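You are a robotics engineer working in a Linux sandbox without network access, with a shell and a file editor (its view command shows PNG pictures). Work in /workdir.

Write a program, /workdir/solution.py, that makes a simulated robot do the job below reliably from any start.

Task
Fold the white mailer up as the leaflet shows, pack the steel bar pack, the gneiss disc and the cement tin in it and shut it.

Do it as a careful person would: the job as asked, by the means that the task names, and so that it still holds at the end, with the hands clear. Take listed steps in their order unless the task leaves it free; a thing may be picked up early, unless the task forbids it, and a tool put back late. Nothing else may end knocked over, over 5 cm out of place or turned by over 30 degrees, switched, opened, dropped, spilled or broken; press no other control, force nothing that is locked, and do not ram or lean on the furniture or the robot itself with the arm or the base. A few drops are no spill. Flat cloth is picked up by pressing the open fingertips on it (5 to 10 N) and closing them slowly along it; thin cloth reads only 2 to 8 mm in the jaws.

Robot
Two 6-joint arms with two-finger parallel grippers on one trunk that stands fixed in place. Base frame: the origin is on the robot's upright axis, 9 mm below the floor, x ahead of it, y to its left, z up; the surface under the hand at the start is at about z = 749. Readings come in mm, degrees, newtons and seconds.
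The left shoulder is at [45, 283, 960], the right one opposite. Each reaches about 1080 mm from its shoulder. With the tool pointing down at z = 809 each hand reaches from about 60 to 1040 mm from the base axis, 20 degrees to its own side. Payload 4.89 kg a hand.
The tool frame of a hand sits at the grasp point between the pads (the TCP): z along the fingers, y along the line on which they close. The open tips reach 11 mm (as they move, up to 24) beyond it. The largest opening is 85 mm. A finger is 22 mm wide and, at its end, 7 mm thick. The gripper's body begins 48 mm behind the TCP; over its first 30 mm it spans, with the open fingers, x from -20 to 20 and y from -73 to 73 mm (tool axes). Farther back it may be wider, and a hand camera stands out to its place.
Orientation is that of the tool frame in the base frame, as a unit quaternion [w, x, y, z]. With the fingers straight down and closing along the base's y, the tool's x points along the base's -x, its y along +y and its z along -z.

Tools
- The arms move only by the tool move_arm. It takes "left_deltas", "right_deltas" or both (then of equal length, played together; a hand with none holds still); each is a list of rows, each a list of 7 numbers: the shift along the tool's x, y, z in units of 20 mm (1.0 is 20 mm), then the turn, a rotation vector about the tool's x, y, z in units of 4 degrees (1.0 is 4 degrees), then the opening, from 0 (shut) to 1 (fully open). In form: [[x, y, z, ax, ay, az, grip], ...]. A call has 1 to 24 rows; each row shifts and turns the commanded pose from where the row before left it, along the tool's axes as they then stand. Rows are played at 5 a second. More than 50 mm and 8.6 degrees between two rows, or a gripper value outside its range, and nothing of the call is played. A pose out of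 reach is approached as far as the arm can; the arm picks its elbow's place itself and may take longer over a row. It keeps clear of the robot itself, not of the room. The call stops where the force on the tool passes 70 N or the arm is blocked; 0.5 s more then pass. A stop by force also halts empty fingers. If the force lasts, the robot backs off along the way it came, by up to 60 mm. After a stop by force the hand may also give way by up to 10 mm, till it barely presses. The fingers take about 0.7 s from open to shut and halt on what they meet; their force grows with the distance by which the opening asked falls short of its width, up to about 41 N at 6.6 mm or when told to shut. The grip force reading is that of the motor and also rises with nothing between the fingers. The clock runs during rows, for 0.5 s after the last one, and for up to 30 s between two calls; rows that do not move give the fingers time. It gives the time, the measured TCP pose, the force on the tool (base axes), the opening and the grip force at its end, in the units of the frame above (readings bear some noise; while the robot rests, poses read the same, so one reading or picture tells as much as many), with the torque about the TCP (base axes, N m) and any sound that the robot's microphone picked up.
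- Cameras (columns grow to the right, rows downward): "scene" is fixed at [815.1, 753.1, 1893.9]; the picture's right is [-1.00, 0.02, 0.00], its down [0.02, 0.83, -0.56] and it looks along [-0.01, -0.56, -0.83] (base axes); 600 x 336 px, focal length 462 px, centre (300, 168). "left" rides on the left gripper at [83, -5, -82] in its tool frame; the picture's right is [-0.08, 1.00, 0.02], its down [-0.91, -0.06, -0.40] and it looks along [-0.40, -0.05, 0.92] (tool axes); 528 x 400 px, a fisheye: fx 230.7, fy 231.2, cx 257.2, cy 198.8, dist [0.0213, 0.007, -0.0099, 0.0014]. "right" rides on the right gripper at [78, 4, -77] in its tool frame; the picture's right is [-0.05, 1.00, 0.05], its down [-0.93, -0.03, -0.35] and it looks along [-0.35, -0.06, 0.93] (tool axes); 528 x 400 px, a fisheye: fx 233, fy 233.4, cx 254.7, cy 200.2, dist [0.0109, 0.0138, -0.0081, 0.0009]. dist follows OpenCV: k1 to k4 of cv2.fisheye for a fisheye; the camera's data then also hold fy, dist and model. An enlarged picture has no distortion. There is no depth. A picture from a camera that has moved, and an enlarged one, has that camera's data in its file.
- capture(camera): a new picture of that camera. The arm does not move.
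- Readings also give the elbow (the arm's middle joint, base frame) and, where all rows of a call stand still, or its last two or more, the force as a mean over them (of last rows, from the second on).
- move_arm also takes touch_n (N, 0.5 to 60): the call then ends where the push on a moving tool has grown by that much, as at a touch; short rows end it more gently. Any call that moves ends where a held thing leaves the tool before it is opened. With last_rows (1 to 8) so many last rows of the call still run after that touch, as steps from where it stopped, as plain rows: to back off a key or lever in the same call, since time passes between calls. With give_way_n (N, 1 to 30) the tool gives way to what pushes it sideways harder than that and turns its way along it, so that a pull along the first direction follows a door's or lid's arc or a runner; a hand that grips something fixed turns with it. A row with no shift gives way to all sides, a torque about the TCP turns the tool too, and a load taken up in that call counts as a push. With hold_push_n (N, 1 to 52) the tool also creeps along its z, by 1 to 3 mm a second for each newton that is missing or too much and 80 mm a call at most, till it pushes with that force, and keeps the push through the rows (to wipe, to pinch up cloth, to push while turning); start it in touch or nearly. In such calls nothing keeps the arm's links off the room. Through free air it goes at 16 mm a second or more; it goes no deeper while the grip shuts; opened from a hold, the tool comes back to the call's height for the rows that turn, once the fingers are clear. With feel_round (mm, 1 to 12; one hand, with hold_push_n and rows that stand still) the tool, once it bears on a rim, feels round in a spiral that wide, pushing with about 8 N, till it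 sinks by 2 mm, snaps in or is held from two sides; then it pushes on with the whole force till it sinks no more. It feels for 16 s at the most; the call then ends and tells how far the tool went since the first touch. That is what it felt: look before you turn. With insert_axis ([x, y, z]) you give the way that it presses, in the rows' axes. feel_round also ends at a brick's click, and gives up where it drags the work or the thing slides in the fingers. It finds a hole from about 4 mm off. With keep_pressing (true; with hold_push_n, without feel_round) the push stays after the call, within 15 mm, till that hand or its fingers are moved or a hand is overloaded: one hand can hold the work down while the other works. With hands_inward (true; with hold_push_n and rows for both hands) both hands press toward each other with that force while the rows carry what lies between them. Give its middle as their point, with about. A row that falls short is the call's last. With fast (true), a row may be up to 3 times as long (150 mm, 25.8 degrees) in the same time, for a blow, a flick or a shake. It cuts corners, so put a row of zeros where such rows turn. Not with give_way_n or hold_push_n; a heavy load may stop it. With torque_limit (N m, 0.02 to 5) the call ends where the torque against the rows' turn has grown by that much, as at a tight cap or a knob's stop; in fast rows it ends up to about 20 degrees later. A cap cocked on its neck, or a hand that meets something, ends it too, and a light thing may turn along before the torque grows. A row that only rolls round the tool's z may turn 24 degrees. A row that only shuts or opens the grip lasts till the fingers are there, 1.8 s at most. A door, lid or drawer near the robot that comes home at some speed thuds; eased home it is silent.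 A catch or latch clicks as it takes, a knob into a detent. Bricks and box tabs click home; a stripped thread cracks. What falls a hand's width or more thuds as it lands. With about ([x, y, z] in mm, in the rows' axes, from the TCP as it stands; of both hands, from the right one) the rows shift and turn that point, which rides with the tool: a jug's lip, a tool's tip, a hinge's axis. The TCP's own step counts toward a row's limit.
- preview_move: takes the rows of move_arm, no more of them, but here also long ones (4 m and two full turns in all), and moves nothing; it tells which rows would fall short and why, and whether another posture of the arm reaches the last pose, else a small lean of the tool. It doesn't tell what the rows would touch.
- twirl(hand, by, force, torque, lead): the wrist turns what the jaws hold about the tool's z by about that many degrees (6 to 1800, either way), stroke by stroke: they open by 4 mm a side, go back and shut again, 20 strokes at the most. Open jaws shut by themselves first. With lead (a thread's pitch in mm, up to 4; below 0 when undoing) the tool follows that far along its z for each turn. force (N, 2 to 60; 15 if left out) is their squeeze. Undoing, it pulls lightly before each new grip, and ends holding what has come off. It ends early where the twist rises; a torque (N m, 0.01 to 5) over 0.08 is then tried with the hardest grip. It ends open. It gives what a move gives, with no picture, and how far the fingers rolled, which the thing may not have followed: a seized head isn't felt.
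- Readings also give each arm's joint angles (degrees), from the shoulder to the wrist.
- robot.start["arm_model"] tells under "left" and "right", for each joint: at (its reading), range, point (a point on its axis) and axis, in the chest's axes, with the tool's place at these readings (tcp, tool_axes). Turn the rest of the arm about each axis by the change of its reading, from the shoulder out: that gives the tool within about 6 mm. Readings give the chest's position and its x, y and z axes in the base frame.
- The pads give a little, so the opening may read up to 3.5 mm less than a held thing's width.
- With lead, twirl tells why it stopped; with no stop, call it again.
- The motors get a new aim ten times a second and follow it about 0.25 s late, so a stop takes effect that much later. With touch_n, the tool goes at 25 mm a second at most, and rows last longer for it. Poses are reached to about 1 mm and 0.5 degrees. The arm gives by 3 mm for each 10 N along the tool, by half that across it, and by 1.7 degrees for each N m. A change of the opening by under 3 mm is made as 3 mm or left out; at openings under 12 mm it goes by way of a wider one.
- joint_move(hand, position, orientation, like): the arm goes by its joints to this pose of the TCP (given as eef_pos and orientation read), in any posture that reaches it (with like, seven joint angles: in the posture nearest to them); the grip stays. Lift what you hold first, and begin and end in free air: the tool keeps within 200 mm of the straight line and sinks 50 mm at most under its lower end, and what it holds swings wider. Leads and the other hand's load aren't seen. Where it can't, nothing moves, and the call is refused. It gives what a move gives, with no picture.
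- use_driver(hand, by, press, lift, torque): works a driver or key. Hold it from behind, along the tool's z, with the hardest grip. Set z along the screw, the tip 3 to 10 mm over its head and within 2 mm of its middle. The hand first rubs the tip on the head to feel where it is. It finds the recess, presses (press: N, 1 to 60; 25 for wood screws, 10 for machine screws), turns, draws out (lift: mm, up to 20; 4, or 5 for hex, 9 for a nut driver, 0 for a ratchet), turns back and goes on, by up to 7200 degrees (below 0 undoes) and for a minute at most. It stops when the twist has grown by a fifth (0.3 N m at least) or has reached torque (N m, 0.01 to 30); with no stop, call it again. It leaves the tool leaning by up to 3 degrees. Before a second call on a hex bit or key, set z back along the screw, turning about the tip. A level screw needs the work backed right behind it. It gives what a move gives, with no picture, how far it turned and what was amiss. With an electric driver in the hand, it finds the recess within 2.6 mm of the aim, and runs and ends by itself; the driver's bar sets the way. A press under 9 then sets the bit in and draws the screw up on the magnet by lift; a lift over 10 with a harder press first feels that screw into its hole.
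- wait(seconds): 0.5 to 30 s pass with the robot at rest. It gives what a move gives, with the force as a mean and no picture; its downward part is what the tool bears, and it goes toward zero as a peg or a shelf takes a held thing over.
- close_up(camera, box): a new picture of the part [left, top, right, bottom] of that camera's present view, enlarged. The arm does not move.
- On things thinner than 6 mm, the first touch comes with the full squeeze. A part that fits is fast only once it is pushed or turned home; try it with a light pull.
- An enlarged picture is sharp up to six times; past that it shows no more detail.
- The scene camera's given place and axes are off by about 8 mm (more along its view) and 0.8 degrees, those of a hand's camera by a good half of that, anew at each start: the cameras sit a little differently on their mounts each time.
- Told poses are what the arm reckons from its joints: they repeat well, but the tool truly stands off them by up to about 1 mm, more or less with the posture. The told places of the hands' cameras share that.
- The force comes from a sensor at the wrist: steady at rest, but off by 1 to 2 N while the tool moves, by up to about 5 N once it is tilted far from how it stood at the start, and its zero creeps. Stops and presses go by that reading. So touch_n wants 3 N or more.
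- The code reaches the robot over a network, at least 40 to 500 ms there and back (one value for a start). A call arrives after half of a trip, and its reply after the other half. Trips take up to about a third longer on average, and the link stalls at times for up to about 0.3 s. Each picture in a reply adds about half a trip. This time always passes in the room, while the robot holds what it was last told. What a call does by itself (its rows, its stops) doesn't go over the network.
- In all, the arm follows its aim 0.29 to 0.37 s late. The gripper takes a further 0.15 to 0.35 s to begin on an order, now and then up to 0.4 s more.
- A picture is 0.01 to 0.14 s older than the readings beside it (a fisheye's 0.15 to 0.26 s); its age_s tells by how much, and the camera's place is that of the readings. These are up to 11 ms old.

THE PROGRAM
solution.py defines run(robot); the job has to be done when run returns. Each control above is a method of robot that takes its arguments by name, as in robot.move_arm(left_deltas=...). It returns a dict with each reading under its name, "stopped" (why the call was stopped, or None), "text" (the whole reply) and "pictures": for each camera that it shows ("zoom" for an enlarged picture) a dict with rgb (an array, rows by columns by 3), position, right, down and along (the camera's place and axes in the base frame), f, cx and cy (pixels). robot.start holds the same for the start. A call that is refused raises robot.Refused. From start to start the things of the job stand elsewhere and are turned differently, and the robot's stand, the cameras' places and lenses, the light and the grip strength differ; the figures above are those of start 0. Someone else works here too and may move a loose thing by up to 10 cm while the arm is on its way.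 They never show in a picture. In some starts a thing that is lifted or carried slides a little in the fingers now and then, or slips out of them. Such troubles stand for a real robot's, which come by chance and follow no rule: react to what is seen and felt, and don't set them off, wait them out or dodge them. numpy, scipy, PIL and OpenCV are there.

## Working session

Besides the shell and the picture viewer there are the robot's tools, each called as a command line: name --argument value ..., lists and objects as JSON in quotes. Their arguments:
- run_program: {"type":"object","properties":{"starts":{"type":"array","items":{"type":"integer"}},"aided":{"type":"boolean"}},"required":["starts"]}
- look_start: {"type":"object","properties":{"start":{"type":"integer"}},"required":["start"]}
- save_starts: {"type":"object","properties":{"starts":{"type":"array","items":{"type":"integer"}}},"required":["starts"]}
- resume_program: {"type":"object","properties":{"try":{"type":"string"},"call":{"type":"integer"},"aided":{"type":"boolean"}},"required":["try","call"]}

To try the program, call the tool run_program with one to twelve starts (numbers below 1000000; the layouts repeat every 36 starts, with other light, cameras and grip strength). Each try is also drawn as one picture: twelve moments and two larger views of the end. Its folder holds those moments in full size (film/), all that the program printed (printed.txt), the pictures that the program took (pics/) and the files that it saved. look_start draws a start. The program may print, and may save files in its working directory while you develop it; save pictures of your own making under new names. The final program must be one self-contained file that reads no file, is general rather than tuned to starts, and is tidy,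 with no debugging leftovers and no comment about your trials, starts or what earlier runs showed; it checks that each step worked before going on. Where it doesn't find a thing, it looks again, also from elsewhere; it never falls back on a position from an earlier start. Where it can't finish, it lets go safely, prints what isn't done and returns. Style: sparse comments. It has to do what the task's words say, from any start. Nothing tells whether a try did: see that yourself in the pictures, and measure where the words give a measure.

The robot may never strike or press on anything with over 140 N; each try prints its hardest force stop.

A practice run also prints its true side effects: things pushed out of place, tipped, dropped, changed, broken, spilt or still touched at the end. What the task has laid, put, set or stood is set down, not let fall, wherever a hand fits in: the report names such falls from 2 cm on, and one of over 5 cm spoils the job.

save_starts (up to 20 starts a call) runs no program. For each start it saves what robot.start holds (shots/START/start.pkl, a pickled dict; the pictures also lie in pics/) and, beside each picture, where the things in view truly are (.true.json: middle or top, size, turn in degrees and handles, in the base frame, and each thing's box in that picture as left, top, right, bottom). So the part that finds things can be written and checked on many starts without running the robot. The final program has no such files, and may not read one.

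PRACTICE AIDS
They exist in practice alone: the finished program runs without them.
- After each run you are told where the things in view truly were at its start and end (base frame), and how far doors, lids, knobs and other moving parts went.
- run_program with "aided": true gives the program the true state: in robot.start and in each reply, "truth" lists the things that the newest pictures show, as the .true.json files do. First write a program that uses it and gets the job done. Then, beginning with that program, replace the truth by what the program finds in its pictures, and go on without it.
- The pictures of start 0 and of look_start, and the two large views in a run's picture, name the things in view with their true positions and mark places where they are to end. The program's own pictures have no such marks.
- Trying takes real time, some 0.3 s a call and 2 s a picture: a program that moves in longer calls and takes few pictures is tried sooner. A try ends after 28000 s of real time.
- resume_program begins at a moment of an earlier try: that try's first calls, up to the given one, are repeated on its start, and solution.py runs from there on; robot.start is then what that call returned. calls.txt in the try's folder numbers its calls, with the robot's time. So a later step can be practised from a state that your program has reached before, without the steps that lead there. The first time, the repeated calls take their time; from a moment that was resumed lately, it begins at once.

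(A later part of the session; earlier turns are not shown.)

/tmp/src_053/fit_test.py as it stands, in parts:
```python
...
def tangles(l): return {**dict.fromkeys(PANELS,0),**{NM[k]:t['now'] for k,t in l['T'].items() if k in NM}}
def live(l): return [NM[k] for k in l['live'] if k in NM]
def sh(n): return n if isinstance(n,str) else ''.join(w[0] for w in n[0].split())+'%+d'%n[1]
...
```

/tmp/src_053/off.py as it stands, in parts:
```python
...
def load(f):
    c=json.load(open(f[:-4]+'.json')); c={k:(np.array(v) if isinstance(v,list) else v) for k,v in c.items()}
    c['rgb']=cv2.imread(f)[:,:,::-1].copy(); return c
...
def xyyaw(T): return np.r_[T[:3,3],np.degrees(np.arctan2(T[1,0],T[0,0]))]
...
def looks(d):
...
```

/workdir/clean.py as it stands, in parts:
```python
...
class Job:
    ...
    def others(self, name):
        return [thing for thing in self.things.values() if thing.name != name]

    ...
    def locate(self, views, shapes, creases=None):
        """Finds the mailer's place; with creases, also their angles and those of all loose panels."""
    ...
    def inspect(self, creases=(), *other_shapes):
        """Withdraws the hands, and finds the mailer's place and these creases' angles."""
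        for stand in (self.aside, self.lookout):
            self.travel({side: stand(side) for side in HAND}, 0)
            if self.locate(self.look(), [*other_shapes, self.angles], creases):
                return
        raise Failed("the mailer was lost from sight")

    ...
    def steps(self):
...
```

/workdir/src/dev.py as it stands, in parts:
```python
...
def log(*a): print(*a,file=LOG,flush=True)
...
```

```bash
cd /workdir && cat src/10_geom.py src/20_arms.py src/34_shape.py
```

```text
"""Folds the white mailer as its leaflet shows, packs three things in it and shuts it.

Lengths are in mm, angles in degrees. The box frame lies on the table under the middle of
the mailer's floor: x to its right, y toward the lid, z up. A side is +1 (right) or -1 (left).
"""
import contextlib
import itertools
import re
from functools import partial

import cv2
import numpy as np
from scipy import ndimage
from scipy.optimize import least_squares
from scipy.spatial.transform import Rotation

X, Y, Z = np.eye(3)
HAND = {1: "right", -1: "left"}


class Failed(Exception):
    """A step did not work."""


def vec(*values):
    return np.array(values, float)


def unit(v):
    v = np.asarray(v, float)
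    return v / np.linalg.norm(v, axis=-1, keepdims=True)


def sin(degrees):
    return np.sin(np.radians(degrees))


def cos(degrees):
    return np.cos(np.radians(degrees))


def bearing(v):
    return np.degrees(np.arctan2(v[..., 1], v[..., 0]))


def wrap(degrees):
    return (degrees + 180) % 360 - 180


def turn(axis, degrees):
    return Rotation.from_rotvec(np.asarray(axis) * np.radians(degrees)).as_matrix()


def frame(origin, axes=np.eye(3)):
    T = np.eye(4)
    T[:3, :3], T[:3, 3] = axes, origin
    return T


def flat_frame(x, y, z, yaw):
    return frame((x, y, z), turn(Z, yaw))


def apply(T, points):
    return np.asarray(points, float) @ T[:3, :3].T + T[:3, 3]


# ---------------------------------------------------------------- the mailer's die cut

CARD = 3.0
HALF_DEPTH = 61.5
EAR_X, SIDE_X, TOP_X, INNER_X, END_X = 100.0, 103.3, 166.2, 173.1, 233.0
LID_Y, FLAP_Y, END_Y, WING_X = 124.5, 244.0, 301.0, 91.7
HEIGHT = 64.5
BLANK_MIDDLE = vec(0, 60, 0)


def die_cut():
    """Each panel's parent, a point of its crease, the crease's axis and its flat outline."""
    def both(half):
        return half + [(-x, y) for x, y in half[::-1]]

    d = HALF_DEPTH
    panels = {
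        "floor": (None, (0, 0), X, both([(SIDE_X, -d), (SIDE_X, d)])),
        "front": ("floor", (0, -d), -X, both([(0.1, -113.7), (5.3, -115.1), (9.1, -119), (10.5, -124.2),
                                              (EAR_X, -124.2), (EAR_X, -d)])),
        "back": ("floor", (0, d), X, both([(EAR_X, d), (EAR_X, LID_Y)])),
        "lid": ("back", (0, LID_Y), X, both([(WING_X, LID_Y), (WING_X, FLAP_Y)])),
        "flap": ("lid", (0, FLAP_Y), X, both([(86.5, FLAP_Y), (86.5, 279), (83.6, 290), (75.5, 298), (64.5, END_Y)])),
    }
    ear = [(EAR_X, 64.6), (152.3, 64.6), (156.3, 68.5), (156.3, 106), (131.6, 120), (EAR_X, 122.2)]
    wing = [(WING_X, 128), (100, 129), (120, 143), (133, 159), (144.8, 179), (144.8, 220), (WING_X, 238.5)]
    for s in HAND:
        for name, parent, x, outline in (
                ("front ear", "front", EAR_X, [(x, -y) for x, y in ear[::-1]]),
                ("back ear", "back", EAR_X, ear),
                ("wing", "lid", WING_X, wing),
                ("outer", "floor", SIDE_X, [(SIDE_X, -63), (TOP_X, -63), (TOP_X, 63), (SIDE_X, 63)]),
                ("top", ("outer", s), TOP_X, [(TOP_X, -59), (INNER_X, -58.7), (INNER_X, 58.7), (TOP_X, 59)]),
                ("inner", ("top", s), INNER_X, [(INNER_X, -58.7), (END_X, -55.5), (END_X, 55.5), (INNER_X, 58.7)])):
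            panels[name, s] = (parent, (s * x, 0), -s * Y, [(s * u, v) for u, v in outline[::s]])
    return panels


PANELS = die_cut()


def panel_frames(angles):
    """What takes each flat panel to its place in the box frame, at these crease angles."""
    frames = {None: np.eye(4)}
    for name, (parent, crease, axis, _) in PANELS.items():
        R, pivot = turn(axis, angles.get(name, 0.0)), vec(*crease, CARD / 2)
        frames[name] = frames[parent] @ frame(pivot - R @ pivot, R)
    return frames


def outside(name, angles, u, v):
    """Where the point (u, v) of a flat panel's underside is at these crease angles."""
    return apply(panel_frames(angles)[name], (u, v, 0))


# ---------------------------------------------------------------- the arms

FULL_OPENING = 85.0
PAD = 7.0
SINKING_SPEED = 55
PLATE_X = 175.0
SHOULDER = vec(60, 420, 960)


def tip_length(opening):
    """How far the fingertips reach beyond the TCP."""
    return np.sqrt(57.5 ** 2 - (opening / 2 - 5.5) ** 2) - 33.2


def hand_axes(lean=(0, 0), camera=-90):
    """Tool axes with the wrist leaning by so many degrees toward +x and +y, the camera at that bearing."""
    down = np.array([[1, 0, 0], [0, -1, 0], [0, 0, -1.0]])
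    return turn(vec(-lean[1], lean[0], 0), 1) @ turn(Z, camera) @ down


def hand_pose(tip, lean=(0, 0), camera=-90, opening=0.0, corner=(0, 0)):
    """The TCP's pose that puts the fingertips' middle, or a point that far from it in tool x and y, at tip."""
    R = hand_axes(lean, camera)
    return frame(vec(*tip) - R @ vec(*corner, tip_length(opening)), R)


def mirrored(side, pose):
    """A pose of the right hand in the box frame, or its mirror image for the left hand."""
    return np.diag([side, 1, 1, 1]) @ pose @ np.diag([1, side, 1, 1])


def lean_and_roll(T):
    """A hand's lean, and how far its camera is turned from facing the robot."""
    up = -T[:3, 2]
    lean = np.degrees(np.arccos(np.clip(up[2], -1, 1))) * up[:2] / (np.hypot(*up[:2]) + 1e-9)
    return vec(*lean, wrap(bearing(turn(vec(-lean[1], lean[0], 0), -1) @ T[:3, 0]) - 180))


def wrist_posture(side, T):
    """Mirrored to a left arm and seen from its shoulder: the wrist's centre, its link's way and the arm's heading."""
    z = T[..., :3, 2] * (1, -side, 1)
    wrist = T[..., :3, 3] * (1, -side, 1) - 242.1 * z - SHOULDER
    span = np.maximum(np.hypot(wrist[..., 0], wrist[..., 1]), 134.0)
    heading = bearing(wrist) + np.degrees(np.arcsin(133.9 / span))
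    out = np.stack([cos(heading), sin(heading), 0 * heading], -1)
    return wrist, unit(np.cross(z, np.cross(Z, out))), out


def wrist_balls(side, T):
    """The centres and radii of balls that enclose the wrist and the forearm's end."""
    wrist, link, out = wrist_posture(side, T)
    across = np.cross(Z, out)
    end = wrist - 100 * link + 127 * across
    centres = ([wrist - way * link for way in (0, 60, 120)] + [end + way * across for way in (-65, 0, 40)]
               + [end + way * (0.3 * Z - out) for way in (70, 140, 210)])
    return (np.stack(centres, -2) + SHOULDER) * (1, -side, 1), vec(45, 45, 45, 50, 60, 45, 48, 48, 48)


def joint_room(side, T):
    """About how many degrees the arm keeps from its limits, singular postures, mounting plate and other shoulder."""
    wrist, link, out = wrist_posture(side, T)
    z, x = T[..., :3, 2] * (1, -side, 1), T[..., :3, 0] * (1, -side, 1)
    across, end = np.cross(Z, out), wrist - 100 * link
    r, h = (end * out).sum(-1), end[..., 2]
    elbow = np.degrees(np.arccos(np.clip((r * r + h * h - 425 ** 2 - 392.3 ** 2) / (2 * 425 * 392.3), -1, 1)))
    shoulder = np.degrees(np.arctan2(r, h) - np.arctan2(392.3 * sin(elbow), 425 + 392.3 * cos(elbow)))
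    pitch = shoulder + elbow + np.degrees(np.arctan2(link[..., 2], (link * out).sum(-1)))
    swing = np.degrees(np.arccos(np.abs((z * across).sum(-1))))
    roll = np.degrees(np.arccos(np.clip(-(x * link).sum(-1), -1, 1)))
    plate = np.linalg.norm(np.maximum((end - 20 * link)[..., ::2] - (115, -163), 0), axis=-1) - 45
    other = np.linalg.norm(wrist[..., :2] + (0, 840), axis=-1) - 283 - 0.45 * np.minimum(wrist[..., 2], 100)
    rooms = [elbow - 15, 160 - elbow, 112 - shoulder, 273 - pitch, swing - 10, 175 - roll, plate / 2, other / 3]
    return np.minimum.reduce(rooms)


def leanings(side, tip, camera=180):
    """Poses with the shut fingers at a point, leaning more and more toward the shoulder."""
    toward = unit(vec(60, -420 * side) - tip[:2])
    return (hand_pose(tip, lean * toward, camera) for lean in range(0, 37, 3))


def first_in_reach(side, poses):
    return next((pose for pose in poses if joint_room(side, pose) > 8), None)


def within_reach(side, pose):
    """The pose, with the wrist leaning further toward the shoulder if the arm needs that."""
    axis = unit(np.cross(Z, SHOULDER * (1, -side, 1) - pose[:3, 3]))
    poses = np.array([frame(pose[:3, 3], turn(axis, lean) @ pose[:3, :3]) for lean in range(0, 26, 5)])
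    return poses[np.minimum(joint_room(side, poses), 8).argmax()]


class Arms:
    """Turns paths of poses in the base frame into move_arm calls."""

    def __init__(self, robot):
        self.robot, self.reading = robot, robot.start
        self.aim = {s: self.pose(s) for s in HAND}
        self.opening = {s: min(self.width(s), FULL_OPENING) for s in HAND}
        self.heard, self.carrier, self.pressing = "", None, None
        self.low = 850.0

    def pose(self, side):
        w, x, y, z = self.reading[HAND[side] + "_orientation"]
        return frame(self.reading[HAND[side] + "_eef_pos"], Rotation.from_quat([x, y, z, w]).as_matrix())

    def width(self, side):
        return self.reading[HAND[side] + "_grip_width"]

    def force(self, side):
        return vec(*self.reading[HAND[side] + "_wrist_force"])

    def tip(self, side):
        return apply(self.pose(side), (0, 0, tip_length(self.width(side))))

    def shifted(self, side, shift):
        return frame(shift) @ self.aim[side]

    def note(self, reading):
        self.reading = reading
        self.heard += " ".join(line for line in reading["text"].splitlines() if "sound" in line or "heard" in line)

    def wait(self, seconds):
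        self.note(self.robot.wait(seconds=seconds))

    def rows(self, paths, speed):
        """Evenly timed poses along the paths, one list for each hand."""
        count = max(map(len, paths.values()))
        keys = {}
        for s, path in paths.items():
            poses = [self.aim[s], *path] + [path[-1]] * (count - len(path))
            keys[s] = np.array([[*T[:3, 3], *lean_and_roll(T)] for T in poses])
        costs = []
        for key in keys.values():
            step = np.diff(key, axis=0)
            costs += [np.linalg.norm(step[:, :3], axis=1) * 5 / speed,
                      (np.linalg.norm(step[:, 3:5], axis=1) + abs(step[:, 5])) / 8,
                      -step[:, 2] * (key[1:, 2] < self.low) * 5 / SINKING_SPEED]
        clock = np.r_[0, np.cumsum(np.max(costs, axis=0) + 1e-6)]
        ticks = np.linspace(0, clock[-1], int(np.ceil(clock[-1])) + 1)[1:]
        spaced = {s: np.array([np.interp(ticks, clock, column) for column in k.T]).T for s, k in keys.items()}
        return {s: [frame(k[:3], hand_axes(k[3:5], k[5] + 180)) for k in rows] for s, rows in spaced.items()}

    def move(self, paths, speed=200, opening=None, rest=0, **options):
        """Follows a path with each hand given. Returns whether a touch ended the move."""
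        poses = {s: path + path[-1:] * rest for s, path in self.rows(paths, speed).items()}
        if opening is not None:
            self.opening.update({s: opening for s in paths})
        done = 0
        while done < len(next(iter(poses.values()))):
            deltas = {s: [self.row_to(s, T) for T in path[done:done + 24]] for s, path in poses.items()}
            stopped = self.send(deltas, options)
            if not stopped:
                done += 24
            elif "as was asked" in stopped:
                return True
            elif "left the tool" not in stopped:
                raise Failed("a move was " + stopped)
            elif self.carrier:
                raise Failed("a thing slipped from the fingers")
            else:
                done += int(re.search(r"\d+|$", stopped).group() or 1)
        return False

    def send(self, deltas, options):
        """Plays rows and tells why they ended early. Where the robot has reset its aims, so does this."""
        try:
            self.note(self.robot.move_arm(**{HAND[s] + "_deltas": rows for s, rows in deltas.items()}, **options))
            stopped, short = self.reading["stopped"], "out of reach" in self.reading["text"]
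        except self.robot.Refused as refusal:
            stopped, short = f"refused: {refusal}", False
        missed = max(np.linalg.norm((self.aim[s] - self.pose(s))[:3, 3]) for s in deltas)
        if stopped or short or "hold_push_n" in options:
            self.aim.update({s: self.pose(s) for s in (HAND if stopped else deltas)})
        return stopped or ("out of reach" if short and missed > 9 else None)

    def come_to_rest(self):
        """In free air: lets the hands settle, and corrects any drift of the aims from the robot's own."""
        self.wait(0.5)
        for s in HAND:
            if np.linalg.norm((self.aim[s] - self.pose(s))[:3, 3]) > 1.8:
                self.aim[s] = frame(self.pose(s)[:3, 3], self.aim[s][:3, :3])

    def row_to(self, side, T):
        step, self.aim[side] = np.linalg.inv(self.aim[side]) @ T, T
        spin = Rotation.from_matrix(step[:3, :3]).as_rotvec(degrees=True)
        return np.r_[step[:3, 3] / 20, spin / 4, self.opening[side] / FULL_OPENING].tolist()

    def grip(self, side, opening):
        self.move({side: [self.aim[side]]}, opening=opening)
        return self.width(side)

    def press(self, side, newtons):
        """Presses straight down, and goes on doing so until this hand is moved again."""
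        down = (-self.aim[side][2, :3]).tolist()
        self.pressing = side
        for _ in range(3):
            self.move({side: [self.aim[side]]}, rest=4, hold_push_n=newtons, keep_pressing=True, insert_axis=down)
            if self.force(side)[2] > 0.7 * newtons:
                return
        raise Failed("a hand could not hold the mailer down")

    def let_up(self, side):
        """Ends a press, which has left the commanded pose deeper than the hand."""
        self.pressing = None
        self.move({side: [self.shifted(side, 28 * Z)]})
        self.aim[side] = self.pose(side)


# ---------------------------------------------------------------- the half-folded mailer

LEAST_FIT = 0.3


def rim_of(outline, heights, spacing=6.0):
    """Points round an outline at these heights, each with the direction of the rim there."""
    samples = []
    for a, b in zip(np.array(outline), np.roll(outline, -1, 0)):
        count = max(round(np.linalg.norm(b - a) / spacing), 1)
        samples += [(*(a + (b - a) * (i + 0.5) / count), z, *unit(b - a), 0) for i in range(count) for z in heights]
    return np.reshape(samples, (-1, 2, 3))


def on_crease(name, points):
    _, crease, axis, outline = PANELS[name]
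    near = [cv2.pointPolygonTest(np.float32(outline), tuple(p[:2]), True) > -1 for p in points]
    return near & (abs((points - vec(*crease, 0)) @ np.cross(axis, Z)) < 1)


def mask_of(outline):
    return cv2.fillPoly(np.zeros((1300, 1300), np.uint8), [np.int32(np.round(np.multiply(outline, 2))) + 650], 1) > 0


RIMS = {name: rim_of(panel[3], (0, CARD)) for name, panel in PANELS.items()}
CREASES = {name: {other: on_crease(other, rim[:, 0]) for other, (parent, *_) in PANELS.items()
                  if parent and name in (other, parent)}
           for name, rim in RIMS.items()}
PANEL_MASKS = {name: mask_of(panel[3]) for name, panel in PANELS.items()}


def carried_by(name):
    """A panel and all those that hang on it."""
    return [name] + [below for child, panel in PANELS.items() if panel[0] == name for below in carried_by(child)]


def rims_in_sight(eye, angles, names):
    """The cut edges and bent creases of these panels that no panel hides from a point in the box frame."""
    frames, rims = panel_frames(angles), []
    for name in names:
        flat = np.any([points & (abs(angles[other]) < 25) for other, points in CREASES[name].items()], axis=0)
        rims.append(RIMS[name][~flat] @ frames[name][:3, :3].T + [frames[name][:3, 3], 0 * Z])
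    rims = np.concatenate(rims)
    for name, mask in PANEL_MASKS.items():
        unfold = np.linalg.inv(frames[name])
        points = apply(unfold, rims[:, 0])
        rays = unit(apply(unfold, eye) - points)
        way = (vec(0, CARD)[:, None] - points[:, 2]) / (rays[:, 2] + 1e-9)
        at = np.int32(np.clip(2 * (points + way[..., None] * rays) + 650.5, 0, 1299))
        rims = rims[~((way > 1) & mask[at[..., 1], at[..., 0]]).any(0)]
    return rims


def places_around(T, xs, ys, yaws):
    shifts = np.array([frame((x, y, 0)) for x in xs for y in ys])
    return (T @ shifts[:, None] @ np.array([flat_frame(0, 0, 0, yaw) for yaw in yaws])).reshape(-1, 4, 4)


class Edges:
    """The edges that a view shows, blurred by so many pixels."""

    def __init__(self, view, blur=0.9):
        layers = (blurred(brightness(view.rgb), blur), 3 * blurred(greenness(view.rgb), blur + 0.5))
        slopes = [np.gradient(layer, axis=axis) for axis in (1, 0) for layer in layers]
        self.view, self.slopes = view, np.float32(np.stack(slopes, -1) * blur)

    def evidence(self, places, rims):
        """For rims laid in each place: above 0 at each point where an edge runs along them, NaN where unseen."""
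        points, ways = (rims[:, k] @ places[:, :3, :3].transpose(0, 2, 1) for k in (0, 1))
        points += places[:, None, :3, 3]
        at = self.view.pixels(points)
        dx, dy = np.moveaxis(unit(self.view.pixels(points + ways) - at + 1e-9), -1, 0)[..., None]
        slope = cv2.remap(self.slopes, np.float32(at), None, cv2.INTER_LINEAR, borderValue=(np.nan,) * 4)
        across = np.linalg.norm(slope[..., :2] * dy - slope[..., 2:] * dx, axis=-1)
        along = np.linalg.norm(slope[..., :2] * dx + slope[..., 2:] * dy, axis=-1)
        return np.log1p(np.minimum(across / (along + 0.015), 12)) - 0.8

    def of_mailer(self, places, angles, names=PANELS, stride=1):
        eye = apply(np.linalg.inv(places[len(places) // 2]), self.view.pose()[:3, 3])
        rims = rims_in_sight(eye, angles, names)[::stride]
        return self.evidence(places, rims) if len(rims) else np.zeros((len(places), 0))


def support(edges, *args, **kwargs):
    return sum(np.nansum(e.of_mailer(*args, **kwargs), -1) for e in edges)


def fit_mailer(edges, T, angles, ranges):
    """The box frame and those crease angles that have a range, fitted to the edges; first how well they fit."""
    expected, angles = angles, dict(angles)

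    def merit(name, angle):
        score = support(edges, T[None], {**angles, name: angle}, carried_by(name))[0]
        return max(score, score * 2) if abs(angle - expected[name]) < 16 else score
    for reaches in ((8, 4, 2), (2, 1)):
        for steps in (np.linspace(-reach, reach, 5) for reach in reaches):
            places = places_around(T, steps, steps, steps / 2)
            T = places[support(edges, places, angles).argmax()]
        for name in (name for name in PANELS if name in ranges):
            trials = np.arange(*ranges[name], 3) if reaches[0] > 2 else angles[name] + np.arange(-3, 4)
            angles[name] = max(trials, key=partial(merit, name))
    evidence = np.concatenate([e.of_mailer(T[None], angles)[0] for e in edges])
    return np.nansum(evidence) / max(np.isfinite(evidence).sum(), len(evidence) / 2), T, angles


def first_unless_beaten(fits, margin):
    best = max(fit[0] for fit in fits)
    return next(fit for fit in fits if fit[0] > best - margin)


def search_mailer(views, T, angles):
    """Where, far and wide around a frame, the mailer with these crease angles fits best."""
    edges, steps = [Edges(view, 2.5) for view in views], np.arange(-126, 127, 7)
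    turned = [places_around(T, steps, steps, [yaw]) for yaw in range(-45, 46, 5)]
    scores = [support(edges, places, angles, stride=7) for places in turned]
    return np.concatenate(turned)[np.argmax(scores)]


def find_in_tray(thing, view, box, others):
    """The thing's place in the tray, or None. The grey disc is told from the card by the round edge of its top."""
    floor = box @ frame(CARD * Z)
    if thing.name != DISC:
        found = find_thing(thing.name, [view], grid(floor, (-150, 151), (-120, 121), 3.0), others)
        inside = found and (abs(apply(np.linalg.inv(box), found.middle)[:2]) < (85, 50)).all()
        return found.place if inside else None
    rim = rim_of([thing.width / 2 * vec(cos(a), sin(a)) for a in range(0, 360, 8)], [THING_HEIGHT])
    xs, ys = (np.arange(thing.width / 2 - wall, wall - thing.width / 2) for wall in (96, 61))
    places = places_around(floor, xs, ys, [-90])
    for other in others:
        places = places[np.linalg.norm(places[:, :3, 3] - other.middle, axis=1) > 40]
    scores = np.nansum(Edges(view, 1.2).evidence(places, rim), -1) / len(rim)
    log("   in tray", round(scores.max(), 2))
    return places[scores.argmax()] if scores.max() > 0.18 else None
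```

```bash
cd /workdir && cat src/39_poses.py src/dev.py src/fit_test.py src/exp_full.py src/play.py src/off.py; cat build.sh st.py lg.sh ev.sh
```

```text
# ---------------------------------------------------------------- hand poses in the box frame

PACKING_LEAN = 15
STRADDLE = 70


def outward(side):
    """The bearing that keeps a hand's camera on its own side."""
    return 90 - 90 * side


def back_pose(side, angle, r, x, lean, gap):
    """The shut fingers, a gap under the back wall and lid at r from the wall's crease."""
    point = outside("back", {"back": angle}, x, HALF_DEPTH + r) + gap * vec(0, sin(angle), -cos(angle))
    return mirrored(side, hand_pose(point, lean, np.interp(angle, (20, 80), (25, 0))))


def floor_pose(z):
    """The open fingers on the floor, with the hand low enough for the lid to swing over it."""
    return hand_pose((0, -36, z), (0, -50), opening=FULL_OPENING, corner=(11, 0))


def prop_pose(angle):
    """The right hand's shut fingers behind the top of the flap, with the back wall at that angle."""
    return hand_pose(outside("back", {"back": angle}, 50, END_Y - 18), (25, 0.6 * (90 - angle)), 0, corner=(0, 13))


def front_pose(side, angle, r):
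    """The shut fingers under the front wall, r from its crease: first their back, later their tips."""
    point = outside("front", {"front": angle}, side * 40, -HALF_DEPTH - r)
    lean = (side * 12, np.interp(angle, (70, 120), (-22, -30)))
    thickness, depth = np.interp(angle, (100, 125), (13, PAD)), np.interp(angle, (60, 75, 100, 125), (20, 6, 6, 0))
    return hand_pose(point, lean, outward(side), corner=(0, -side * thickness)) @ frame(depth * Z)


def ear_pose(side, end, angle, r):
    """The shut fingers behind an ear. At the back the hand starts out leaning, to pass under the lid's wing."""
    x = EAR_X + r * cos(angle) + 13 * sin(angle)
    y = HALF_DEPTH + 2 - r * sin(angle) + 13 * cos(angle)
    ducked = np.interp(angle, (20, 100), (1, 0)) * (end > 0)
    lean = (side * (20 + 15 * ducked), -8 * (end > 0) - 10 * ducked)
    return hand_pose((side * x, end * y + 8 * ducked, 20), lean, side * 60 * ducked - 90)


def side_pose(side, angle, r):
    """The back of the shut fingers under the edge of a side panel."""
    point = outside(("outer", side), {("outer", side): angle}, side * (SIDE_X + r), 0)
    lean = side * vec(np.interp(angle, (20, 80), (30, 15)), np.interp(angle, (20, 80), (14, 0)))
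    return hand_pose(point, lean, corner=(0, side * 13)) @ frame(25 * Z)


def wing_pose(side, angle, r):
    gap = np.interp(angle, (120, 170), (14, 9))
    tip = (side * (WING_X + r * cos(angle) + gap * sin(angle)), HALF_DEPTH - r * sin(angle) + gap * cos(angle), 140)
    lean = (side * np.interp(angle, (0, 90, 170), (20, 28, 20)), np.interp(angle, (100, 160), (-10, -35)))
    return hand_pose(tip, lean, outward(side))


def flap_pose(side, angle=0, back=90):
    """The fingers on both faces of the flap, with the lid in line with the back wall."""
    upright = hand_pose((side * 40, HALF_DEPTH, 214), (side * 25, 0), outward(side))
    flat = np.linalg.inv(panel_frames({"back": 90})["flap"]) @ upright
    return panel_frames({"back": back, "flap": angle})["flap"] @ flat


def pinch_pose(side, y=-HALF_DEPTH, z=41):
    """The fingers on both faces of the front wall."""
    return hand_pose((side * 50, y, z), (side * 25, 0), outward(side))


def tray_pose(x, y, z, spin=0):
    """The shut fingers in the tray, leaning clear of the lid and the walls."""
    lean = np.interp(x, (-72, -25, 25, 72), (17, 0, 0, -17)), np.interp(y, (-40, -16), (9, -PACKING_LEAN))
    return hand_pose((x, y, z), lean, spin - 90)


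def lid_pose(angle, gap):
    """The right hand's shut fingers, a gap behind the lid."""
    point = outside("lid", {"back": 90, "lid": angle}, 15, LID_Y + 100) + gap * vec(0, cos(angle), sin(angle))
    lean = (10, np.interp(angle, (0, 40), (12, 0)))
    return hand_pose(point, lean, 0, corner=(0, np.interp(angle, (20, 60), (12, PAD))))


def tuck_pose(lid, flap, r):
    """One of the right hand's open fingers on the flap, r from its crease, and the other on the lid."""
    angles = {"back": 90, "lid": lid, "flap": flap}
    behind = np.sqrt(STRADDLE ** 2 - (r * sin(flap)) ** 2) - r * cos(flap) - CARD
    front, rear = outside("flap", angles, 15, FLAP_Y + r), outside("lid", angles, 15, FLAP_Y - behind)
    return hand_pose(front, (0, -bearing((rear - front)[1:])), 0, STRADDLE, (0, STRADDLE / 2))


def least_room(places, poses):
    return np.min([joint_room(side, places @ pose) for side, pose in poses], axis=0)


def back_room(side, places):
    """The joints' room, with the box frame at these places, if this hand raises the back wall."""
    return least_room(places, [(side, back_pose(side, 114, 52, 0, (0, 30), 7)),
                               (side, back_pose(side, 16, 230, 110, (53, 16), 25)),
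                               (-side, floor_pose(20)), (-side, floor_pose(-6))])


def front_room(side, places):
    knuckle = places @ vec(side * 55 + 20, -208, 0, 1)
    return np.minimum(joint_room(side, places @ front_pose(side, 0, 72)), knuckle[..., 0] - PLATE_X)


def blank_room(places):
    """The joints' least room while the walls and ears are folded."""
    ears = [(s, ear_pose(s, *pose)) for s in HAND for pose in ((1, -28, 88), (-1, -28, 88), (1, 0, 105))]
    walls = [np.maximum(room(1, places), room(-1, places)) for room in (back_room, front_room)]
    return np.min([least_room(places, ears), *walls], axis=0)


def tray_gap(places, centres, radii):
    """How far balls stay from the tray, its upright lid and its spread wings, at each of these places."""
    centres = (centres - places[..., None, :3, 3]) @ places[..., :3, :3]
    blocks = (((0, 0, 0), (105, 64, 66)), ((0, 62, 150), (87, 3, 91)), ((0, 62, 124), (145, 3, 56)))
    gaps = [np.linalg.norm(np.maximum(abs(centres - middle) - half, 0), axis=-1) - radii for middle, half in blocks]
    return np.min(gaps, axis=(0, -1))


def off_tray(side, box, poses):
    """How far the gripper, its camera and the wrist stay from the tray in these poses."""
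    balls = vec((0, 35, 5, 12), (0, -35, 5, 12), (0, 50, -50, 25), (0, -50, -50, 25),
                (83, 0, -82, 28), (-8, 0, -100, 48), (0, 0, -180, 45))
    gripper = np.array([apply(pose, balls[:, :3]) for pose in poses])
    return min(tray_gap(box, gripper, balls[:, 3]).min(), tray_gap(box, *wrist_balls(side, poses)).min())


def beside_tray(side, box, pose):
    x, y, _ = apply(np.linalg.inv(box), pose[:3, 3])
    return frame(box[:3, :2] @ (side * max(265 - side * x, 0), min(200 - y, 0))) @ pose


def tray_room(places):
    """The arms' least room from the side walls on."""
    poses = [(1, flap_pose(1, 88)), (1, prop_pose(60)), (-1, tray_pose(70, 4, 9))]
    poses += [(s, pose) for s in HAND
              for pose in (side_pose(s, 14, 150), wing_pose(s, -14, 85), flap_pose(s) @ frame(-55 * Z), flap_pose(s))]
    return np.minimum(least_room(places, poses), tray_gap(places, *wrist_balls(1, places @ tray_pose(12, 28, 5))))


import time, traceback
np.set_printoptions(precision=1,suppress=True,linewidth=220)
LOG=open('log.txt','w')
def log(*a): print(*a,file=LOG,flush=True)
class Spy:
    def __init__(s,robot):
        s.r=robot; s.start=robot.start; s.Refused=robot.Refused; s.T={}; s.n=0; s.see(robot.start); globals()['AIDED']=bool(s.T)
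    def see(s,r):
        t=r.get('truth') or []
        if isinstance(t,dict): t=t['things']
        s.live=[k['name'].replace('white mailer ','') for k in t]
        s.T.update(zip(s.live,t))
    def __getattr__(s,n):
        def f(**k):
            r=getattr(s.r,n)(**k); s.n+=1; s.see(r)
            for l in r['text'].splitlines():
                if n in('move_arm','wait') and not l.startswith(('left_','right_','chest','clock')) and 'joints allow' not in l and 'stops so far' not in l: log('      >>',s.n,'touch' if 'as was asked' in l and k.get('touch_n',0)<25 else l[:320])
            return r
        return f
    def box(s):
        m=s.T['white mailer']; o=vec(*m['centre'][:2],m['foot_top_z'][0]); yaw=m['yaw']
        return flat_frame(*o,yaw)
    def angles(s):
        return ' '.join('%s=%.0f'%(''.join(w[0] for w in n.split()),s.T[n]['now']) for n in sorted(s.live) if abs(s.T[n].get('now',0))>=1 and (not ONLY or any(o in n for o in ONLY)))
def zoombox(cam,p,hw):
    d=p-cam['position']; z=d@cam['along']; u=cam['cx']+cam['f']*(d@cam['right'])/z; v=cam['cy']+cam['f']*(d@cam['down'])/z; w=cam['f']*hw/z
    return [max(0,int(u-w*1.78)),max(0,int(v-w)),min(600,int(u+w*1.78)),min(336,int(v+w))]
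def trace(self,tag,pic=0):
    a=self.arms; r=a.robot
    if pic and PICS:
        if not hasattr(self,'_cam'): self._cam=r.capture(camera='scene')['pictures']['scene']
        r.close_up(camera='scene',box=zoombox(self._cam,apply(self.box,(0,0,60)),150))
        if WATCH: r.capture(camera=WATCH)
    b=np.linalg.inv(self.box)@r.box() if AIDED else np.eye(4)
    log('%3d %5.1f %-10s'%(r.n,a.reading['clock'],tag),*['%s%s e%.0f w%.0f F%s'%(HAND[h][0],self.local(a.tip(h)).round().astype(int),np.linalg.norm((a.pose(h)-a.aim[h])[:3,3]),a.width(h),(self.box[:3,:3].T@a.force(h)).round().astype(int)) for h in(-1,1)],
        'box',np.r_[b[:2,3],bearing(b[:3,0]),r.T['white mailer']['tilt'] if AIDED else 0].round().astype(int),r.angles())
Job.trace=trace
def trace_thing(self,t):
    k=self.arms.robot.T.get(t.name)
    if k: log('   thing',t.name,'err',(t.middle[:2]-k['centre'][:2]),'size',vec(t.length,t.width),vec(*k['size']),'yaw err %.0f'%(wrap(2*(bearing(t.place[:3,0])-k['yaw']))/2) if t.name==PACK else '')
Job.trace_thing=trace_thing
WATCH=None
PICS=True
def true_thing(r,n,z):
    t=r.T[n]; return Thing(n,flat_frame(*t['centre'][:2],z,t['yaw']),*t['size'][:2])
_rows=Arms.rows
def rows(self,paths,speed):
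    o=_rows(self,paths,speed)
    for s,p in o.items():
        m=joint_room(s,np.array(p)).min()
        if m<0: log('      !! room',HAND[s],round(m))
    return o
Arms.rows=rows
_ctr=Arms.come_to_rest
def ctr(self):
    old=dict(self.aim); _ctr(self)
    for h in HAND:
        d=np.linalg.inv(old[h])@self.pose(h); a=np.linalg.norm(Rotation.from_matrix(d[:3,:3]).as_rotvec(degrees=True))
        if np.linalg.norm(d[:3,3])>1.8 or a>.5: log('      ~~ drift',HAND[h],d[:3,3],'%.2f'%a)
Arms.come_to_rest=ctr
ONLY=()
import pickle, sys
LOOKS=open('looks.pkl','wb')
_look=Job.look
def look(self,*sides,tag=None):
    V=_look(self,*sides); r=self.arms.robot; a=self.arms
    if AIDED: self._cam=r.capture(camera='scene')['pictures']['scene']
    tag=tag or sys._getframe(1).f_code.co_name
    pickle.dump(dict(tag=tag,n=r.n,box=self.box,T=dict(r.T),live=r.live,views=[({**v.lens,'rgb':cv2.imencode('.png',v.lens['rgb'])[1]},v.side,v.mount.copy(),a.pose(v.side),a.width(v.side)) for v in V]),LOOKS); LOOKS.flush()
    return V
Job.look=look
def save_state(self,tag):
    log('== state',tag,'call',self.arms.robot.n)
    pickle.dump(dict(box=self.box,mounts=self.mounts,table=self.table.__dict__,station=self.station,more=dict(shift=self.shift),things={n:t.__dict__ for n,t in self.things.items()},opening=self.arms.opening,aim=self.arms.aim,angles=getattr(self,'angles',{})),open(f'state_{tag}.pkl','wb'))
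Job.save_state=save_state
def resumed(robot):
    import base64,zlib
    r=Spy(robot); j=Job(r); s=pickle.loads(zlib.decompress(base64.b64decode(STATE)))
    j.box,j.mounts,j.station=s['box'],s['mounts'],s['station']; j.angles.update(s['angles']); j.arms.low=j.box[2,3]+85
    j.table=Table.__new__(Table); j.table.__dict__.update(s['table']); t=j.table
    t.cells=grid(t.frame,(-t.SEARCHED,0),(0,900),t.STEP); t.room=t.room.astype(float)*4
    for n,d in s['things'].items():
        j.things[n]=Thing.__new__(Thing); j.things[n].__dict__.update(d)
    j.__dict__.update(s.get('more',{}))
    for h in HAND:
        if j.arms.width(h)<5: j.arms.opening[h]=0
    j._cam=r.capture(camera='scene')['pictures']['scene']; globals()['AIDED']=bool(r.T)
    return r,j
import sys,time; sys.path[:0]=['/workdir/src','/workdir']
from off import *; from final import *; import final
final.log=lambda *a:None
np.set_printoptions(precision=1,suppress=True,linewidth=220)
NM={'front wall':'front','back wall':'back','lid':'lid','tuck flap':'flap'}
for s,h in HAND.items(): NM.update({h+' '+a:(b,s) for a,b in(('front ear','front ear'),('back ear','back ear'),('outer wall','outer'),('wall top','top'),('inner wall','inner'),('lid wing','wing'))})
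def tangles(l): return {**dict.fromkeys(PANELS,0),**{NM[k]:t['now'] for k,t in l['T'].items() if k in NM}}
def live(l): return [NM[k] for k in l['live'] if k in NM]
def sh(n): return n if isinstance(n,str) else ''.join(w[0] for w in n[0].split())+'%+d'%n[1]
def overlay(v,T,A,k=2):
    im=cv2.resize(v.lens['rgb'],None,fx=k,fy=k,interpolation=cv2.INTER_CUBIC); r=rims_in_sight(apply(np.linalg.inv(T),v.pose()[:3,3]),A,PANELS)
    P=(v.pixels(apply(T,r[:,0]))+.5)*k-.5
    for p in P: cv2.circle(im,tuple(np.int32(np.round(p))),1,(255,0,0),-1)
    a=np.maximum(np.int32(P.min(0))-20,0); b=np.int32(P.max(0))+20
    return im[a[1]:b[1],a[0]:b[0]]
def play(j,first=0,last=99):
    r=j.arms.robot
    try:
        for k,(n,f) in list(enumerate(j.steps()))[first:last]:
            log('--',k,n); f(); j.save_state(k+1)
            if k==0:
                log('station',j.station,'shift',j.shift[:2,3],round(bearing(j.shift[:3,0])))
                if AIDED: log('z err %.1f'%(j.box[2,3]-r.box()[2,3]))
                for t in j.things.values(): j.trace_thing(t)
        j.trace('end',1); print('done')
    except Exception as e:
        log(traceback.format_exc()); j.trace('error',1); print('FAILED',n,e)
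        if isinstance(e,Failed): j.back_off()
def run(robot):
    play(Job(Spy(robot)))
def play(j,first=0,last=99):
    r=j.arms.robot
    try:
        for k,(n,f) in list(enumerate(j.steps()))[first:last]:
            log('--',k,n); f(); j.save_state(k+1)
            if k==0:
                log('station',j.station,'shift',j.shift[:2,3],round(bearing(j.shift[:3,0])))
                if AIDED: log('z err %.1f'%(j.box[2,3]-r.box()[2,3]))
                for t in j.things.values(): j.trace_thing(t)
        j.trace('end',1); print('done')
    except Exception as e:
        log(traceback.format_exc()); j.trace('error',1); print('FAILED',n,e)
        if isinstance(e,Failed): j.back_off()
"""offline helpers"""
import numpy as np, json, cv2, glob, pickle
def load(f):
    c=json.load(open(f[:-4]+'.json')); c={k:(np.array(v) if isinstance(v,list) else v) for k,v in c.items()}
    c['rgb']=cv2.imread(f)[:,:,::-1].copy(); return c
def project(c,P):
    d=np.asarray(P,float)-c['position']; x,y,z=d@c['right'],d@c['down'],d@c['along']
    if c.get('model')=='fisheye':
        r=np.hypot(x,y)+1e-9; t=np.arctan2(r,z); k=c['dist']; s=t*(1+k[0]*t**2+k[1]*t**4+k[2]*t**6+k[3]*t**8)/r
        s=np.where(t<1.25,s,1e3)
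    else: s=1/np.maximum(z,1e-3)
    return np.stack([c['cx']+c['f']*x*s,c['cy']+c.get('fy',c['f'])*y*s],-1)
def warp(c,P):
    u=project(c,P).astype(np.float32); return cv2.remap(c['rgb'],u[...,0],u[...,1],cv2.INTER_LINEAR)
def truth(i):
    T={}
    for f in glob.glob(f'/workdir/shots/{i}/pics/*.true.json'):
        for t in json.load(open(f))['things']: T[t['name']]=t
    return T
def start(i): return pickle.load(open(f'/workdir/shots/{i}/start.pkl','rb'))
def true_box(i):
    import final
    m=truth(i)['white mailer']; return final.flat_frame(*m['centre'][:2],m['foot_top_z'][0],m['yaw'])
def start_views(i):
    import final
    s=start(i); a=final.Arms(type('R',(),{'start':s})); return [final.View(s['pictures'][final.HAND[h]],h,np.zeros(6),a.pose(h),a.width(h)) for h in(-1,1)]
def xyyaw(T): return np.r_[T[:3,3],np.degrees(np.arctan2(T[1,0],T[0,0]))]
def saved_views(d):
    import final
    o,T=pickle.load(open(f'/workdir/runs/{d}/views.pkl','rb')); M={1:np.zeros(6),-1:np.zeros(6)}
    return [(t,final.View(p,s,M[s],H,w)) for t,p,s,H,w in o],T
def show(ims,cols,f='/workdir/pics/m.png'):
    ims=[np.uint8(np.clip(np.nan_to_num(i),0,255)) for i in ims]; ims=[np.dstack([i]*3) if i.ndim==2 else i[...,::-1] for i in ims]
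    h=max(i.shape[0] for i in ims); w=max(i.shape[1] for i in ims); ims=[np.pad(i,((0,h-i.shape[0]+2),(0,w-i.shape[1]+2),(0,0))) for i in ims]
    while len(ims)%cols: ims.append(ims[0]*0)
    cv2.imwrite(f,np.vstack([np.hstack(ims[r:r+cols]) for r in range(0,len(ims),cols)]))
def looks(d):
    import final
    f=open(f'/workdir/runs/{d}/looks.pkl','rb'); out=[]
    while True:
        try: L=pickle.load(f)
        except Exception: return out
        L['V']=[final.View({**p,'rgb':cv2.imdecode(p['rgb'],1)},s,m,H,w) for p,s,m,H,w in L['views']]
        if 'white mailer' in L['T']:
            m=L['T']['white mailer']; L['true']=final.flat_frame(*m['centre'][:2],L['box'][2,3] if L['box'] is not None else 0,m['yaw'])
        out.append(L)
#!/bin/bash
# ./build.sh [final] : dev build, or final build with the log/trace lines stripped
cd /workdir; cat src/[1-9]*.py > final.py; grep -v '^ *log(\|^ *self\.trace' final.py > clean.py
if [ "$1" = final ]; then cp clean.py solution.py; else cat final.py src/dev.py src/state.py src/exp.py > solution.py; fi; python3 -m py_compile solution.py
#!/usr/bin/env python3
"""./st.py RUN_start tag : embeds a saved state for resumed()"""
import sys,pickle,base64,zlib,numpy as np
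s=pickle.load(open(f'/workdir/runs/{sys.argv[1]}/state_{sys.argv[2]}.pkl','rb')); s['table'].pop('cells'); s['table']['room']=np.uint8(np.minimum(s['table']['room'],200)/4)
open('/workdir/src/state.py','w').write('STATE=%r\n'%base64.b64encode(zlib.compress(pickle.dumps(s))))
#!/bin/bash
# ./lg.sh RUN_start [from-regex] : compact log
cd /workdir; sed -n "/${2:-.}/,\$p" runs/$1/log.txt | grep -v '^    [ ~^]*[~^]$\|Traceback\|File "solution.py", line [0-9]*, in \(run\|go\)' | sed 's/  */ /g; s/\[ /[/g' | cut -c1-${W:-200}
#!/bin/bash
# ./ev.sh RUN : events of all starts of a run
cd /workdir; grep -n '!!\|>>' runs/$1_start*/log.txt | grep -v 'touch$\|heard' | sed 's/runs.[0-9]*_start//; s/.log.txt//; s/  */ /g; s/approached as far as the arm can//; s/; the commanded pose is now the measured one//; s/the held thing left the tool/LEFT/' | cut -c1-170
```

```bash
cd /workdir; cat /tmp/a.py /tmp/c.py; ls runs | awk -F_ '{print $1}' | uniq -c | tail -16; cat src/40_job.py | sed -n 1,110p
```

```text
import sys,os; sys.path[:0]=['/workdir/src']
from fit_test import *
from multiprocessing import Pool
TB=pickle.load(open('/workdir/pics/tables.pkl','rb'))
def one(s):
    j=Job(type('R',(),{'start':start(s)})); V=[j.view(j.robot.start,h) for h in HAND]; ok=j.find_blank(V); t=time.time(); T=Table(V,j.box)
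    e=xyyaw(np.linalg.inv(TB[s%36][0].frame)@T.frame)[[0,1,3]]; b=xyyaw(np.linalg.inv(true_box(s))@j.box)
    return '%d: %s %d;'%(s,' '.join('%.0f'%x for x in e),0) if abs(e).max()>15 else '.'
if __name__=='__main__':
    with Pool(2) as p: print(*p.imap(one,sorted(int(d) for d in os.listdir('/workdir/shots'))))
import sys,os; sys.path[:0]=['/workdir/src']
from fit_test import *
from multiprocessing import Pool
TB=pickle.load(open('/workdir/pics/tables.pkl','rb'))
def run_start_views(d,M):
    V=[]
    for h in HAND:
        c=load(f'/workdir/runs/{d}/pics/000_{HAND[h]}.png'); V.append(c)
    return V
def survey_views(d):
    L=[l for l in looks(d) if l["box"] is not None and l["tag"]!="survey"]; V=[v for l in L[:3] for v in l['V']]; M={v.side:v.mount for v in V}; S=[]
    for h,c in zip(HAND,run_start_views(d,M)):
        p,_,_,H,_=[w for w in L[0]['views'] if w[1]==h][0]; v=[v for v in V if v.side==h][0]
        told=frame(c['position'],np.column_stack([c[k] for k in('right','down','along')]))
        S.append(View(c,h,M[h],told@np.linalg.inv(v.told)@H,85))
    for v in V: v.mount=M[v.side]
    return L,S+V
def one(d):
    s=int(d.split('start')[1]); L,V=survey_views(d); o=[]; final.log=lambda *a:o.append(a[1]) if 'edge' in a[0] else 0
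    b=calibrate(V,L[0]['box'],8); T=Table(V,b); E=TB[s%36][0].frame
    f=f'/workdir/runs/{d}/state_2.pkl'
    if os.path.exists(f): E=pickle.load(open(f,'rb'))['table']['frame']
    def err(): 
        D=np.linalg.inv(E@frame(-450*X))@T.frame@frame(-450*X); return '[%.0f %.1f %.1f]'%tuple(xyyaw(D)[[0,1,3]])
    e=[err()]; T.refine_edge(V,b); e.append(err())
    S=[l for l in L if l['tag']=='study_blank'][-2:]
    if S:
        st=pickle.load(open(f,'rb')); W=S[0]['V']+S[1]['V']
        for v in W: v.mount=st['mounts'][v.side]
        T.refine_edge(W,st['box']); e.append(err())
    th={}
    for n in TINTS:
        t=find_thing(n,V,T.cells[:135],th.values(),b); e.append('%.0f'%np.linalg.norm(t.middle[:2]-L[2]['T'][n]['centre'][:2]) if t else 'NONE')
        if t: th[n]=t
    return '%d %d %s %s'%(s,0,' '.join(e),o)
if __name__=='__main__':
    with Pool(2) as p: print(*p.imap(one,[os.path.basename(d) for d in sorted(glob.glob('/workdir/runs/0[45][470]_start*')) if d[14:17] in('044','047','050') and '82' not in d]),sep='\n')
      1 046
      6 047
      1 048
      1 049
     12 050
     12 052
     12 053
      2 054
      1 055
      1 056
      1 057
      1 058
      1 059
     12 060
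      1 061
      1 062


# ---------------------------------------------------------------- the job

OVERHANG_Y = -80.0
LOOKOUTS = [{-1: ((-600, 170), -90), 1: ((-200, 300), -90)},
            {-1: ((-760, 130), -20), 1: ((-360, 170), -10)},
            {-1: ((-520, 130), -160), 1: ((-280, 250), 50)}]


class Job:
    def __init__(self, robot):
        self.robot, self.arms = robot, Arms(robot)
        self.mounts = {side: np.zeros(6) for side in HAND}
        self.box = self.table = self.station = self.shift = None
        self.things = {}
        self.angles = dict.fromkeys(PANELS, 0.0)

    @property
    def flat(self):
        return self.angles["back"] < 20

    def at(self, *args, **kwargs):
        return self.box @ hand_pose(*args, **kwargs)

    def local(self, point):
        return apply(np.linalg.inv(self.box), point)

    def away_from(self, place):
        off = np.linalg.inv(place) @ self.box
        return max(abs(off[0, 3]) / 3, abs(off[1, 3]), abs(bearing(off[:3, 0])) * 2)

    def go(self, side, *path, **options):
        return self.arms.move({side: list(path)}, **options)

    def nudged(self, side, *shift):
        return self.arms.shifted(side, self.box[:3, :3] @ vec(*shift))

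    def aside(self, side):
        return self.at((side * 220, -70, 170), (side * 15, 0))

    def view(self, reading, side):
        picture = reading["pictures"][HAND[side]]
        return View(picture, side, self.mounts[side], self.arms.pose(side), self.arms.width(side))

    def look(self, *sides):
        self.arms.come_to_rest()
        return [self.view(self.robot.capture(camera=HAND[side]), side) for side in sides or HAND]

    # ------------------------------------------------------------ looking round

    def lookout(self, side, number=0, shift=(0, 0)):
        spot, camera = LOOKOUTS[number][side]
        tip, home = apply(self.table.frame, (*np.add(spot, shift), 290)), vec(500, -side * 200, self.box[2, 3] + 290)
        camera += bearing(self.table.frame[:3, 0])
        poses = (pose for point in np.linspace(tip, home, 8) for pose in leanings(side, point, camera))
        return first_in_reach(side, poses)

    def look_round(self, shift=(0, 0)):
        views = []
        for number in reversed(range(len(LOOKOUTS))):
            self.travel({side: self.lookout(side, number, shift) for side in HAND}, 0)
            views += self.look()
        return views

    def find_blank(self, views):
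        for mount in self.mounts.values():
            mount[:] = 0
        self.box = calibrate(views, search_outline(views, flat_frame(680, 200, 742, 0), 450, range(0, 360, 4)), 8)
        return settle(views, self.box)[1] > 0.5

    def survey(self):
        """Finds the blank, the table and the things, feels the table's height and calibrates the cameras."""
        views, farther = [self.view(self.robot.start, side) for side in HAND], [700, 600]
        while not self.find_blank(views):
            if not farther:
                raise Failed("the flat mailer was not found")
            x = farther.pop()
            self.arms.move({side: [hand_pose((x, 100 - side * 200, 1050), (-15, 0), 180)] for side in HAND}, opening=0)
            views = self.look()
        self.table = Table(views, self.box)
        views += self.look_round()
        self.map_table(views, 8)
        self.box[2, 3] = self.feel_table()
        self.arms.low = self.box[2, 3] + 85
        self.map_table(views, 0.3)
        self.choose_places()

    def map_table(self, views, height_spread):
        self.box = calibrate(views, self.box, height_spread)
        self.table = Table(views, self.box)
        self.table.refine_edge(views, self.box)
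        self.things = {}
        for name in TINTS:
            self.seek(name, views)

    def others(self, name):
        return [thing for thing in self.things.values() if thing.name != name]

    def seek(self, name, views):
        """Finds a thing anywhere on the table, from more places if these views do not show it."""
        for shift in ((-70, 60), (90, -50), None):
            thing = find_thing(name, views, self.table.cells[:135], self.others(name), self.box if self.flat else None)
            if thing:
                self.things[name] = thing
                return thing
            if shift:
                views = self.look_round(shift)
        raise Failed(f"the {name} was not found")
```

```bash
cd /workdir && cat > src/bench.py <<'E'
"""offline bench of inspect(): python3 src/bench.py OUT [run-glob] [steps]"""
import sys,os,re; sys.path[:0]=['/workdir/src']
os.environ['OMP_NUM_THREADS']='1'
from fit_test import *
from multiprocessing import Pool
cv2.setNumThreads(1)
def cases(d):
    st=[(int(a),int(b)) for a,b in re.findall(r'== state (\d+) call (\d+)',open(f'/workdir/runs/{d}/log.txt').read())]
    j=Job.__new__(Job); S=list(j.steps()); seen=set()
    for L in looks(d):
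        if L['tag']!='inspect' or 'true' not in L: continue
        k=max(a for a,b in st if b<L['n'])
        f=S[k][1]
        if k in seen or getattr(f,'func',None)!=j.fold: continue
        seen.add(k); yield k,L,pickle.load(open(f'/workdir/runs/{d}/state_{k}.pkl','rb'))['angles'],f.args[1:]
def one(d):
    out=[]
    for k,L,A,args in cases(d):
        if STEPS and k not in STEPS: continue
        j=Job.__new__(Job); j.box=L['box']; j.angles=dict(A); creases,least,usual,*others=args; t=time.time()
        after=A|dict.fromkeys([*creases,*(others[0] if others else ())],usual)
        fits=[]; final.log=lambda *a:fits.append(a[0].split()[1:])
        ok=j.locate(L['V'],[after,A],creases)
        out.append(dict(d=d,k=k,ok=ok,err=xyyaw(np.linalg.inv(L['true'])@j.box)[[0,1,3]],prior=xyyaw(np.linalg.inv(L['true'])@L['box'])[[0,1,3]],A=j.angles,T=tangles(L),live=live(L),creases=creases,least=least,fits=fits,t=time.time()-t))
    return out
STEPS=[int(x) for x in sys.argv[3].split(',')] if len(sys.argv)>3 else []
if __name__=='__main__':
    D=[os.path.basename(d) for g in (sys.argv[2] if len(sys.argv)>2 else '050,052,060').split(',') for d in sorted(glob.glob(f'/workdir/runs/{g}*'))]
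    with Pool(2) as p: R=sum(p.map(one,D,1),[])
    pickle.dump(R,open(f'/tmp/bench_{sys.argv[1]}.pkl','wb'))
E
cat > src/bench_show.py <<'E'
import sys,pickle,numpy as np
sys.path[:0]=['/workdir/src']
from fit_test import sh
np.set_printoptions(precision=1,suppress=True,linewidth=220)
R=pickle.load(open(f'/tmp/bench_{sys.argv[1]}.pkl','rb'))
print('n',len(R),'time %.1f'%np.mean([r['t'] for r in R]))
for k in sorted({r['k'] for r in R}):
    Q=[r for r in R if r['k']==k]; E=np.array([r['err'] for r in Q])
    s=''
    for n in dict.fromkeys(list(Q[0]['creases'])+(['front','back'] if k<6 else [])):
        e=np.array([r['A'][n]-r['T'][n] for r in Q if n in r['live']])
        if len(e): s+=' %s %.0f..%.0f'%(sh(n),e.min(),e.max())
    print(k,len(Q),'rms',np.sqrt((E**2).mean(0)),'max',abs(E).max(0),s)
if len(sys.argv)>2:
  for r in R:
    bad=[n for n in r['creases'] if r['A'][n]<r['least']]
    if not r['ok'] or bad or (abs(r['err'])>(float(sys.argv[2]),)*2+(float(sys.argv[2])/2,)).any(): print(r['d'][9:],r['k'],r['err'],'prior',r['prior'],[(sh(n),round(float(r['A'][n])),round(r['T'][n])) for n in r['creases']],r['fits'])
E
./build.sh; time timeout 570 python3 src/bench.py base 050,052,060 2,3,4,5; python3 src/bench_show.py base 3
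```

```text
n 131 time 4.4
2 33 rms [0.7 1.  0.4] max [2.1 1.9 0.9] 
3 33 rms [1.  1.1 0.3] max [2.5 2.6 0.7] 
4 33 rms [0.9 1.9 0.6] max [2.7 7.3 2. ]  fe-1 -93..4 be-1 -3..3
5 32 rms [1.  1.6 0.4] max [3.1 7.8 1.6]  fe+1 -3..2 be+1 1..2
96 5 [ 3.1 -0.1 -0.4] prior [ 4.1 -1.1 -1.6] [('fe+1', 96, 94), ('be+1', 89, 150)] [['0.56', '0.56'], ['0.56', '0.56']]
162 4 [-0.1 -5.3 -1.3] prior [ 2.4 -0.2  0.2] [('fe-1', 95, 91), ('be-1', 92, 90)] [['0.50', '0.50'], ['0.54', '0.54']]
162 5 [ 0.8 -7.8 -1.6] prior [-0.1 -5.3 -1.3] [('fe+1', 91, 94), ('be+1', 80, 150)] [['0.37', '0.37'], ['0.34', '0.34']]
174 4 [-0.  -7.3  2. ] prior [-0.4 -0.3 -0.5] [('fe-1', -2, 91), ('be-1', 88, 91)] [['0.42', '0.42'], ['0.42', '0.42']]
real	5m0.055s
user	9m20.354s
sys	0m20.449s
```

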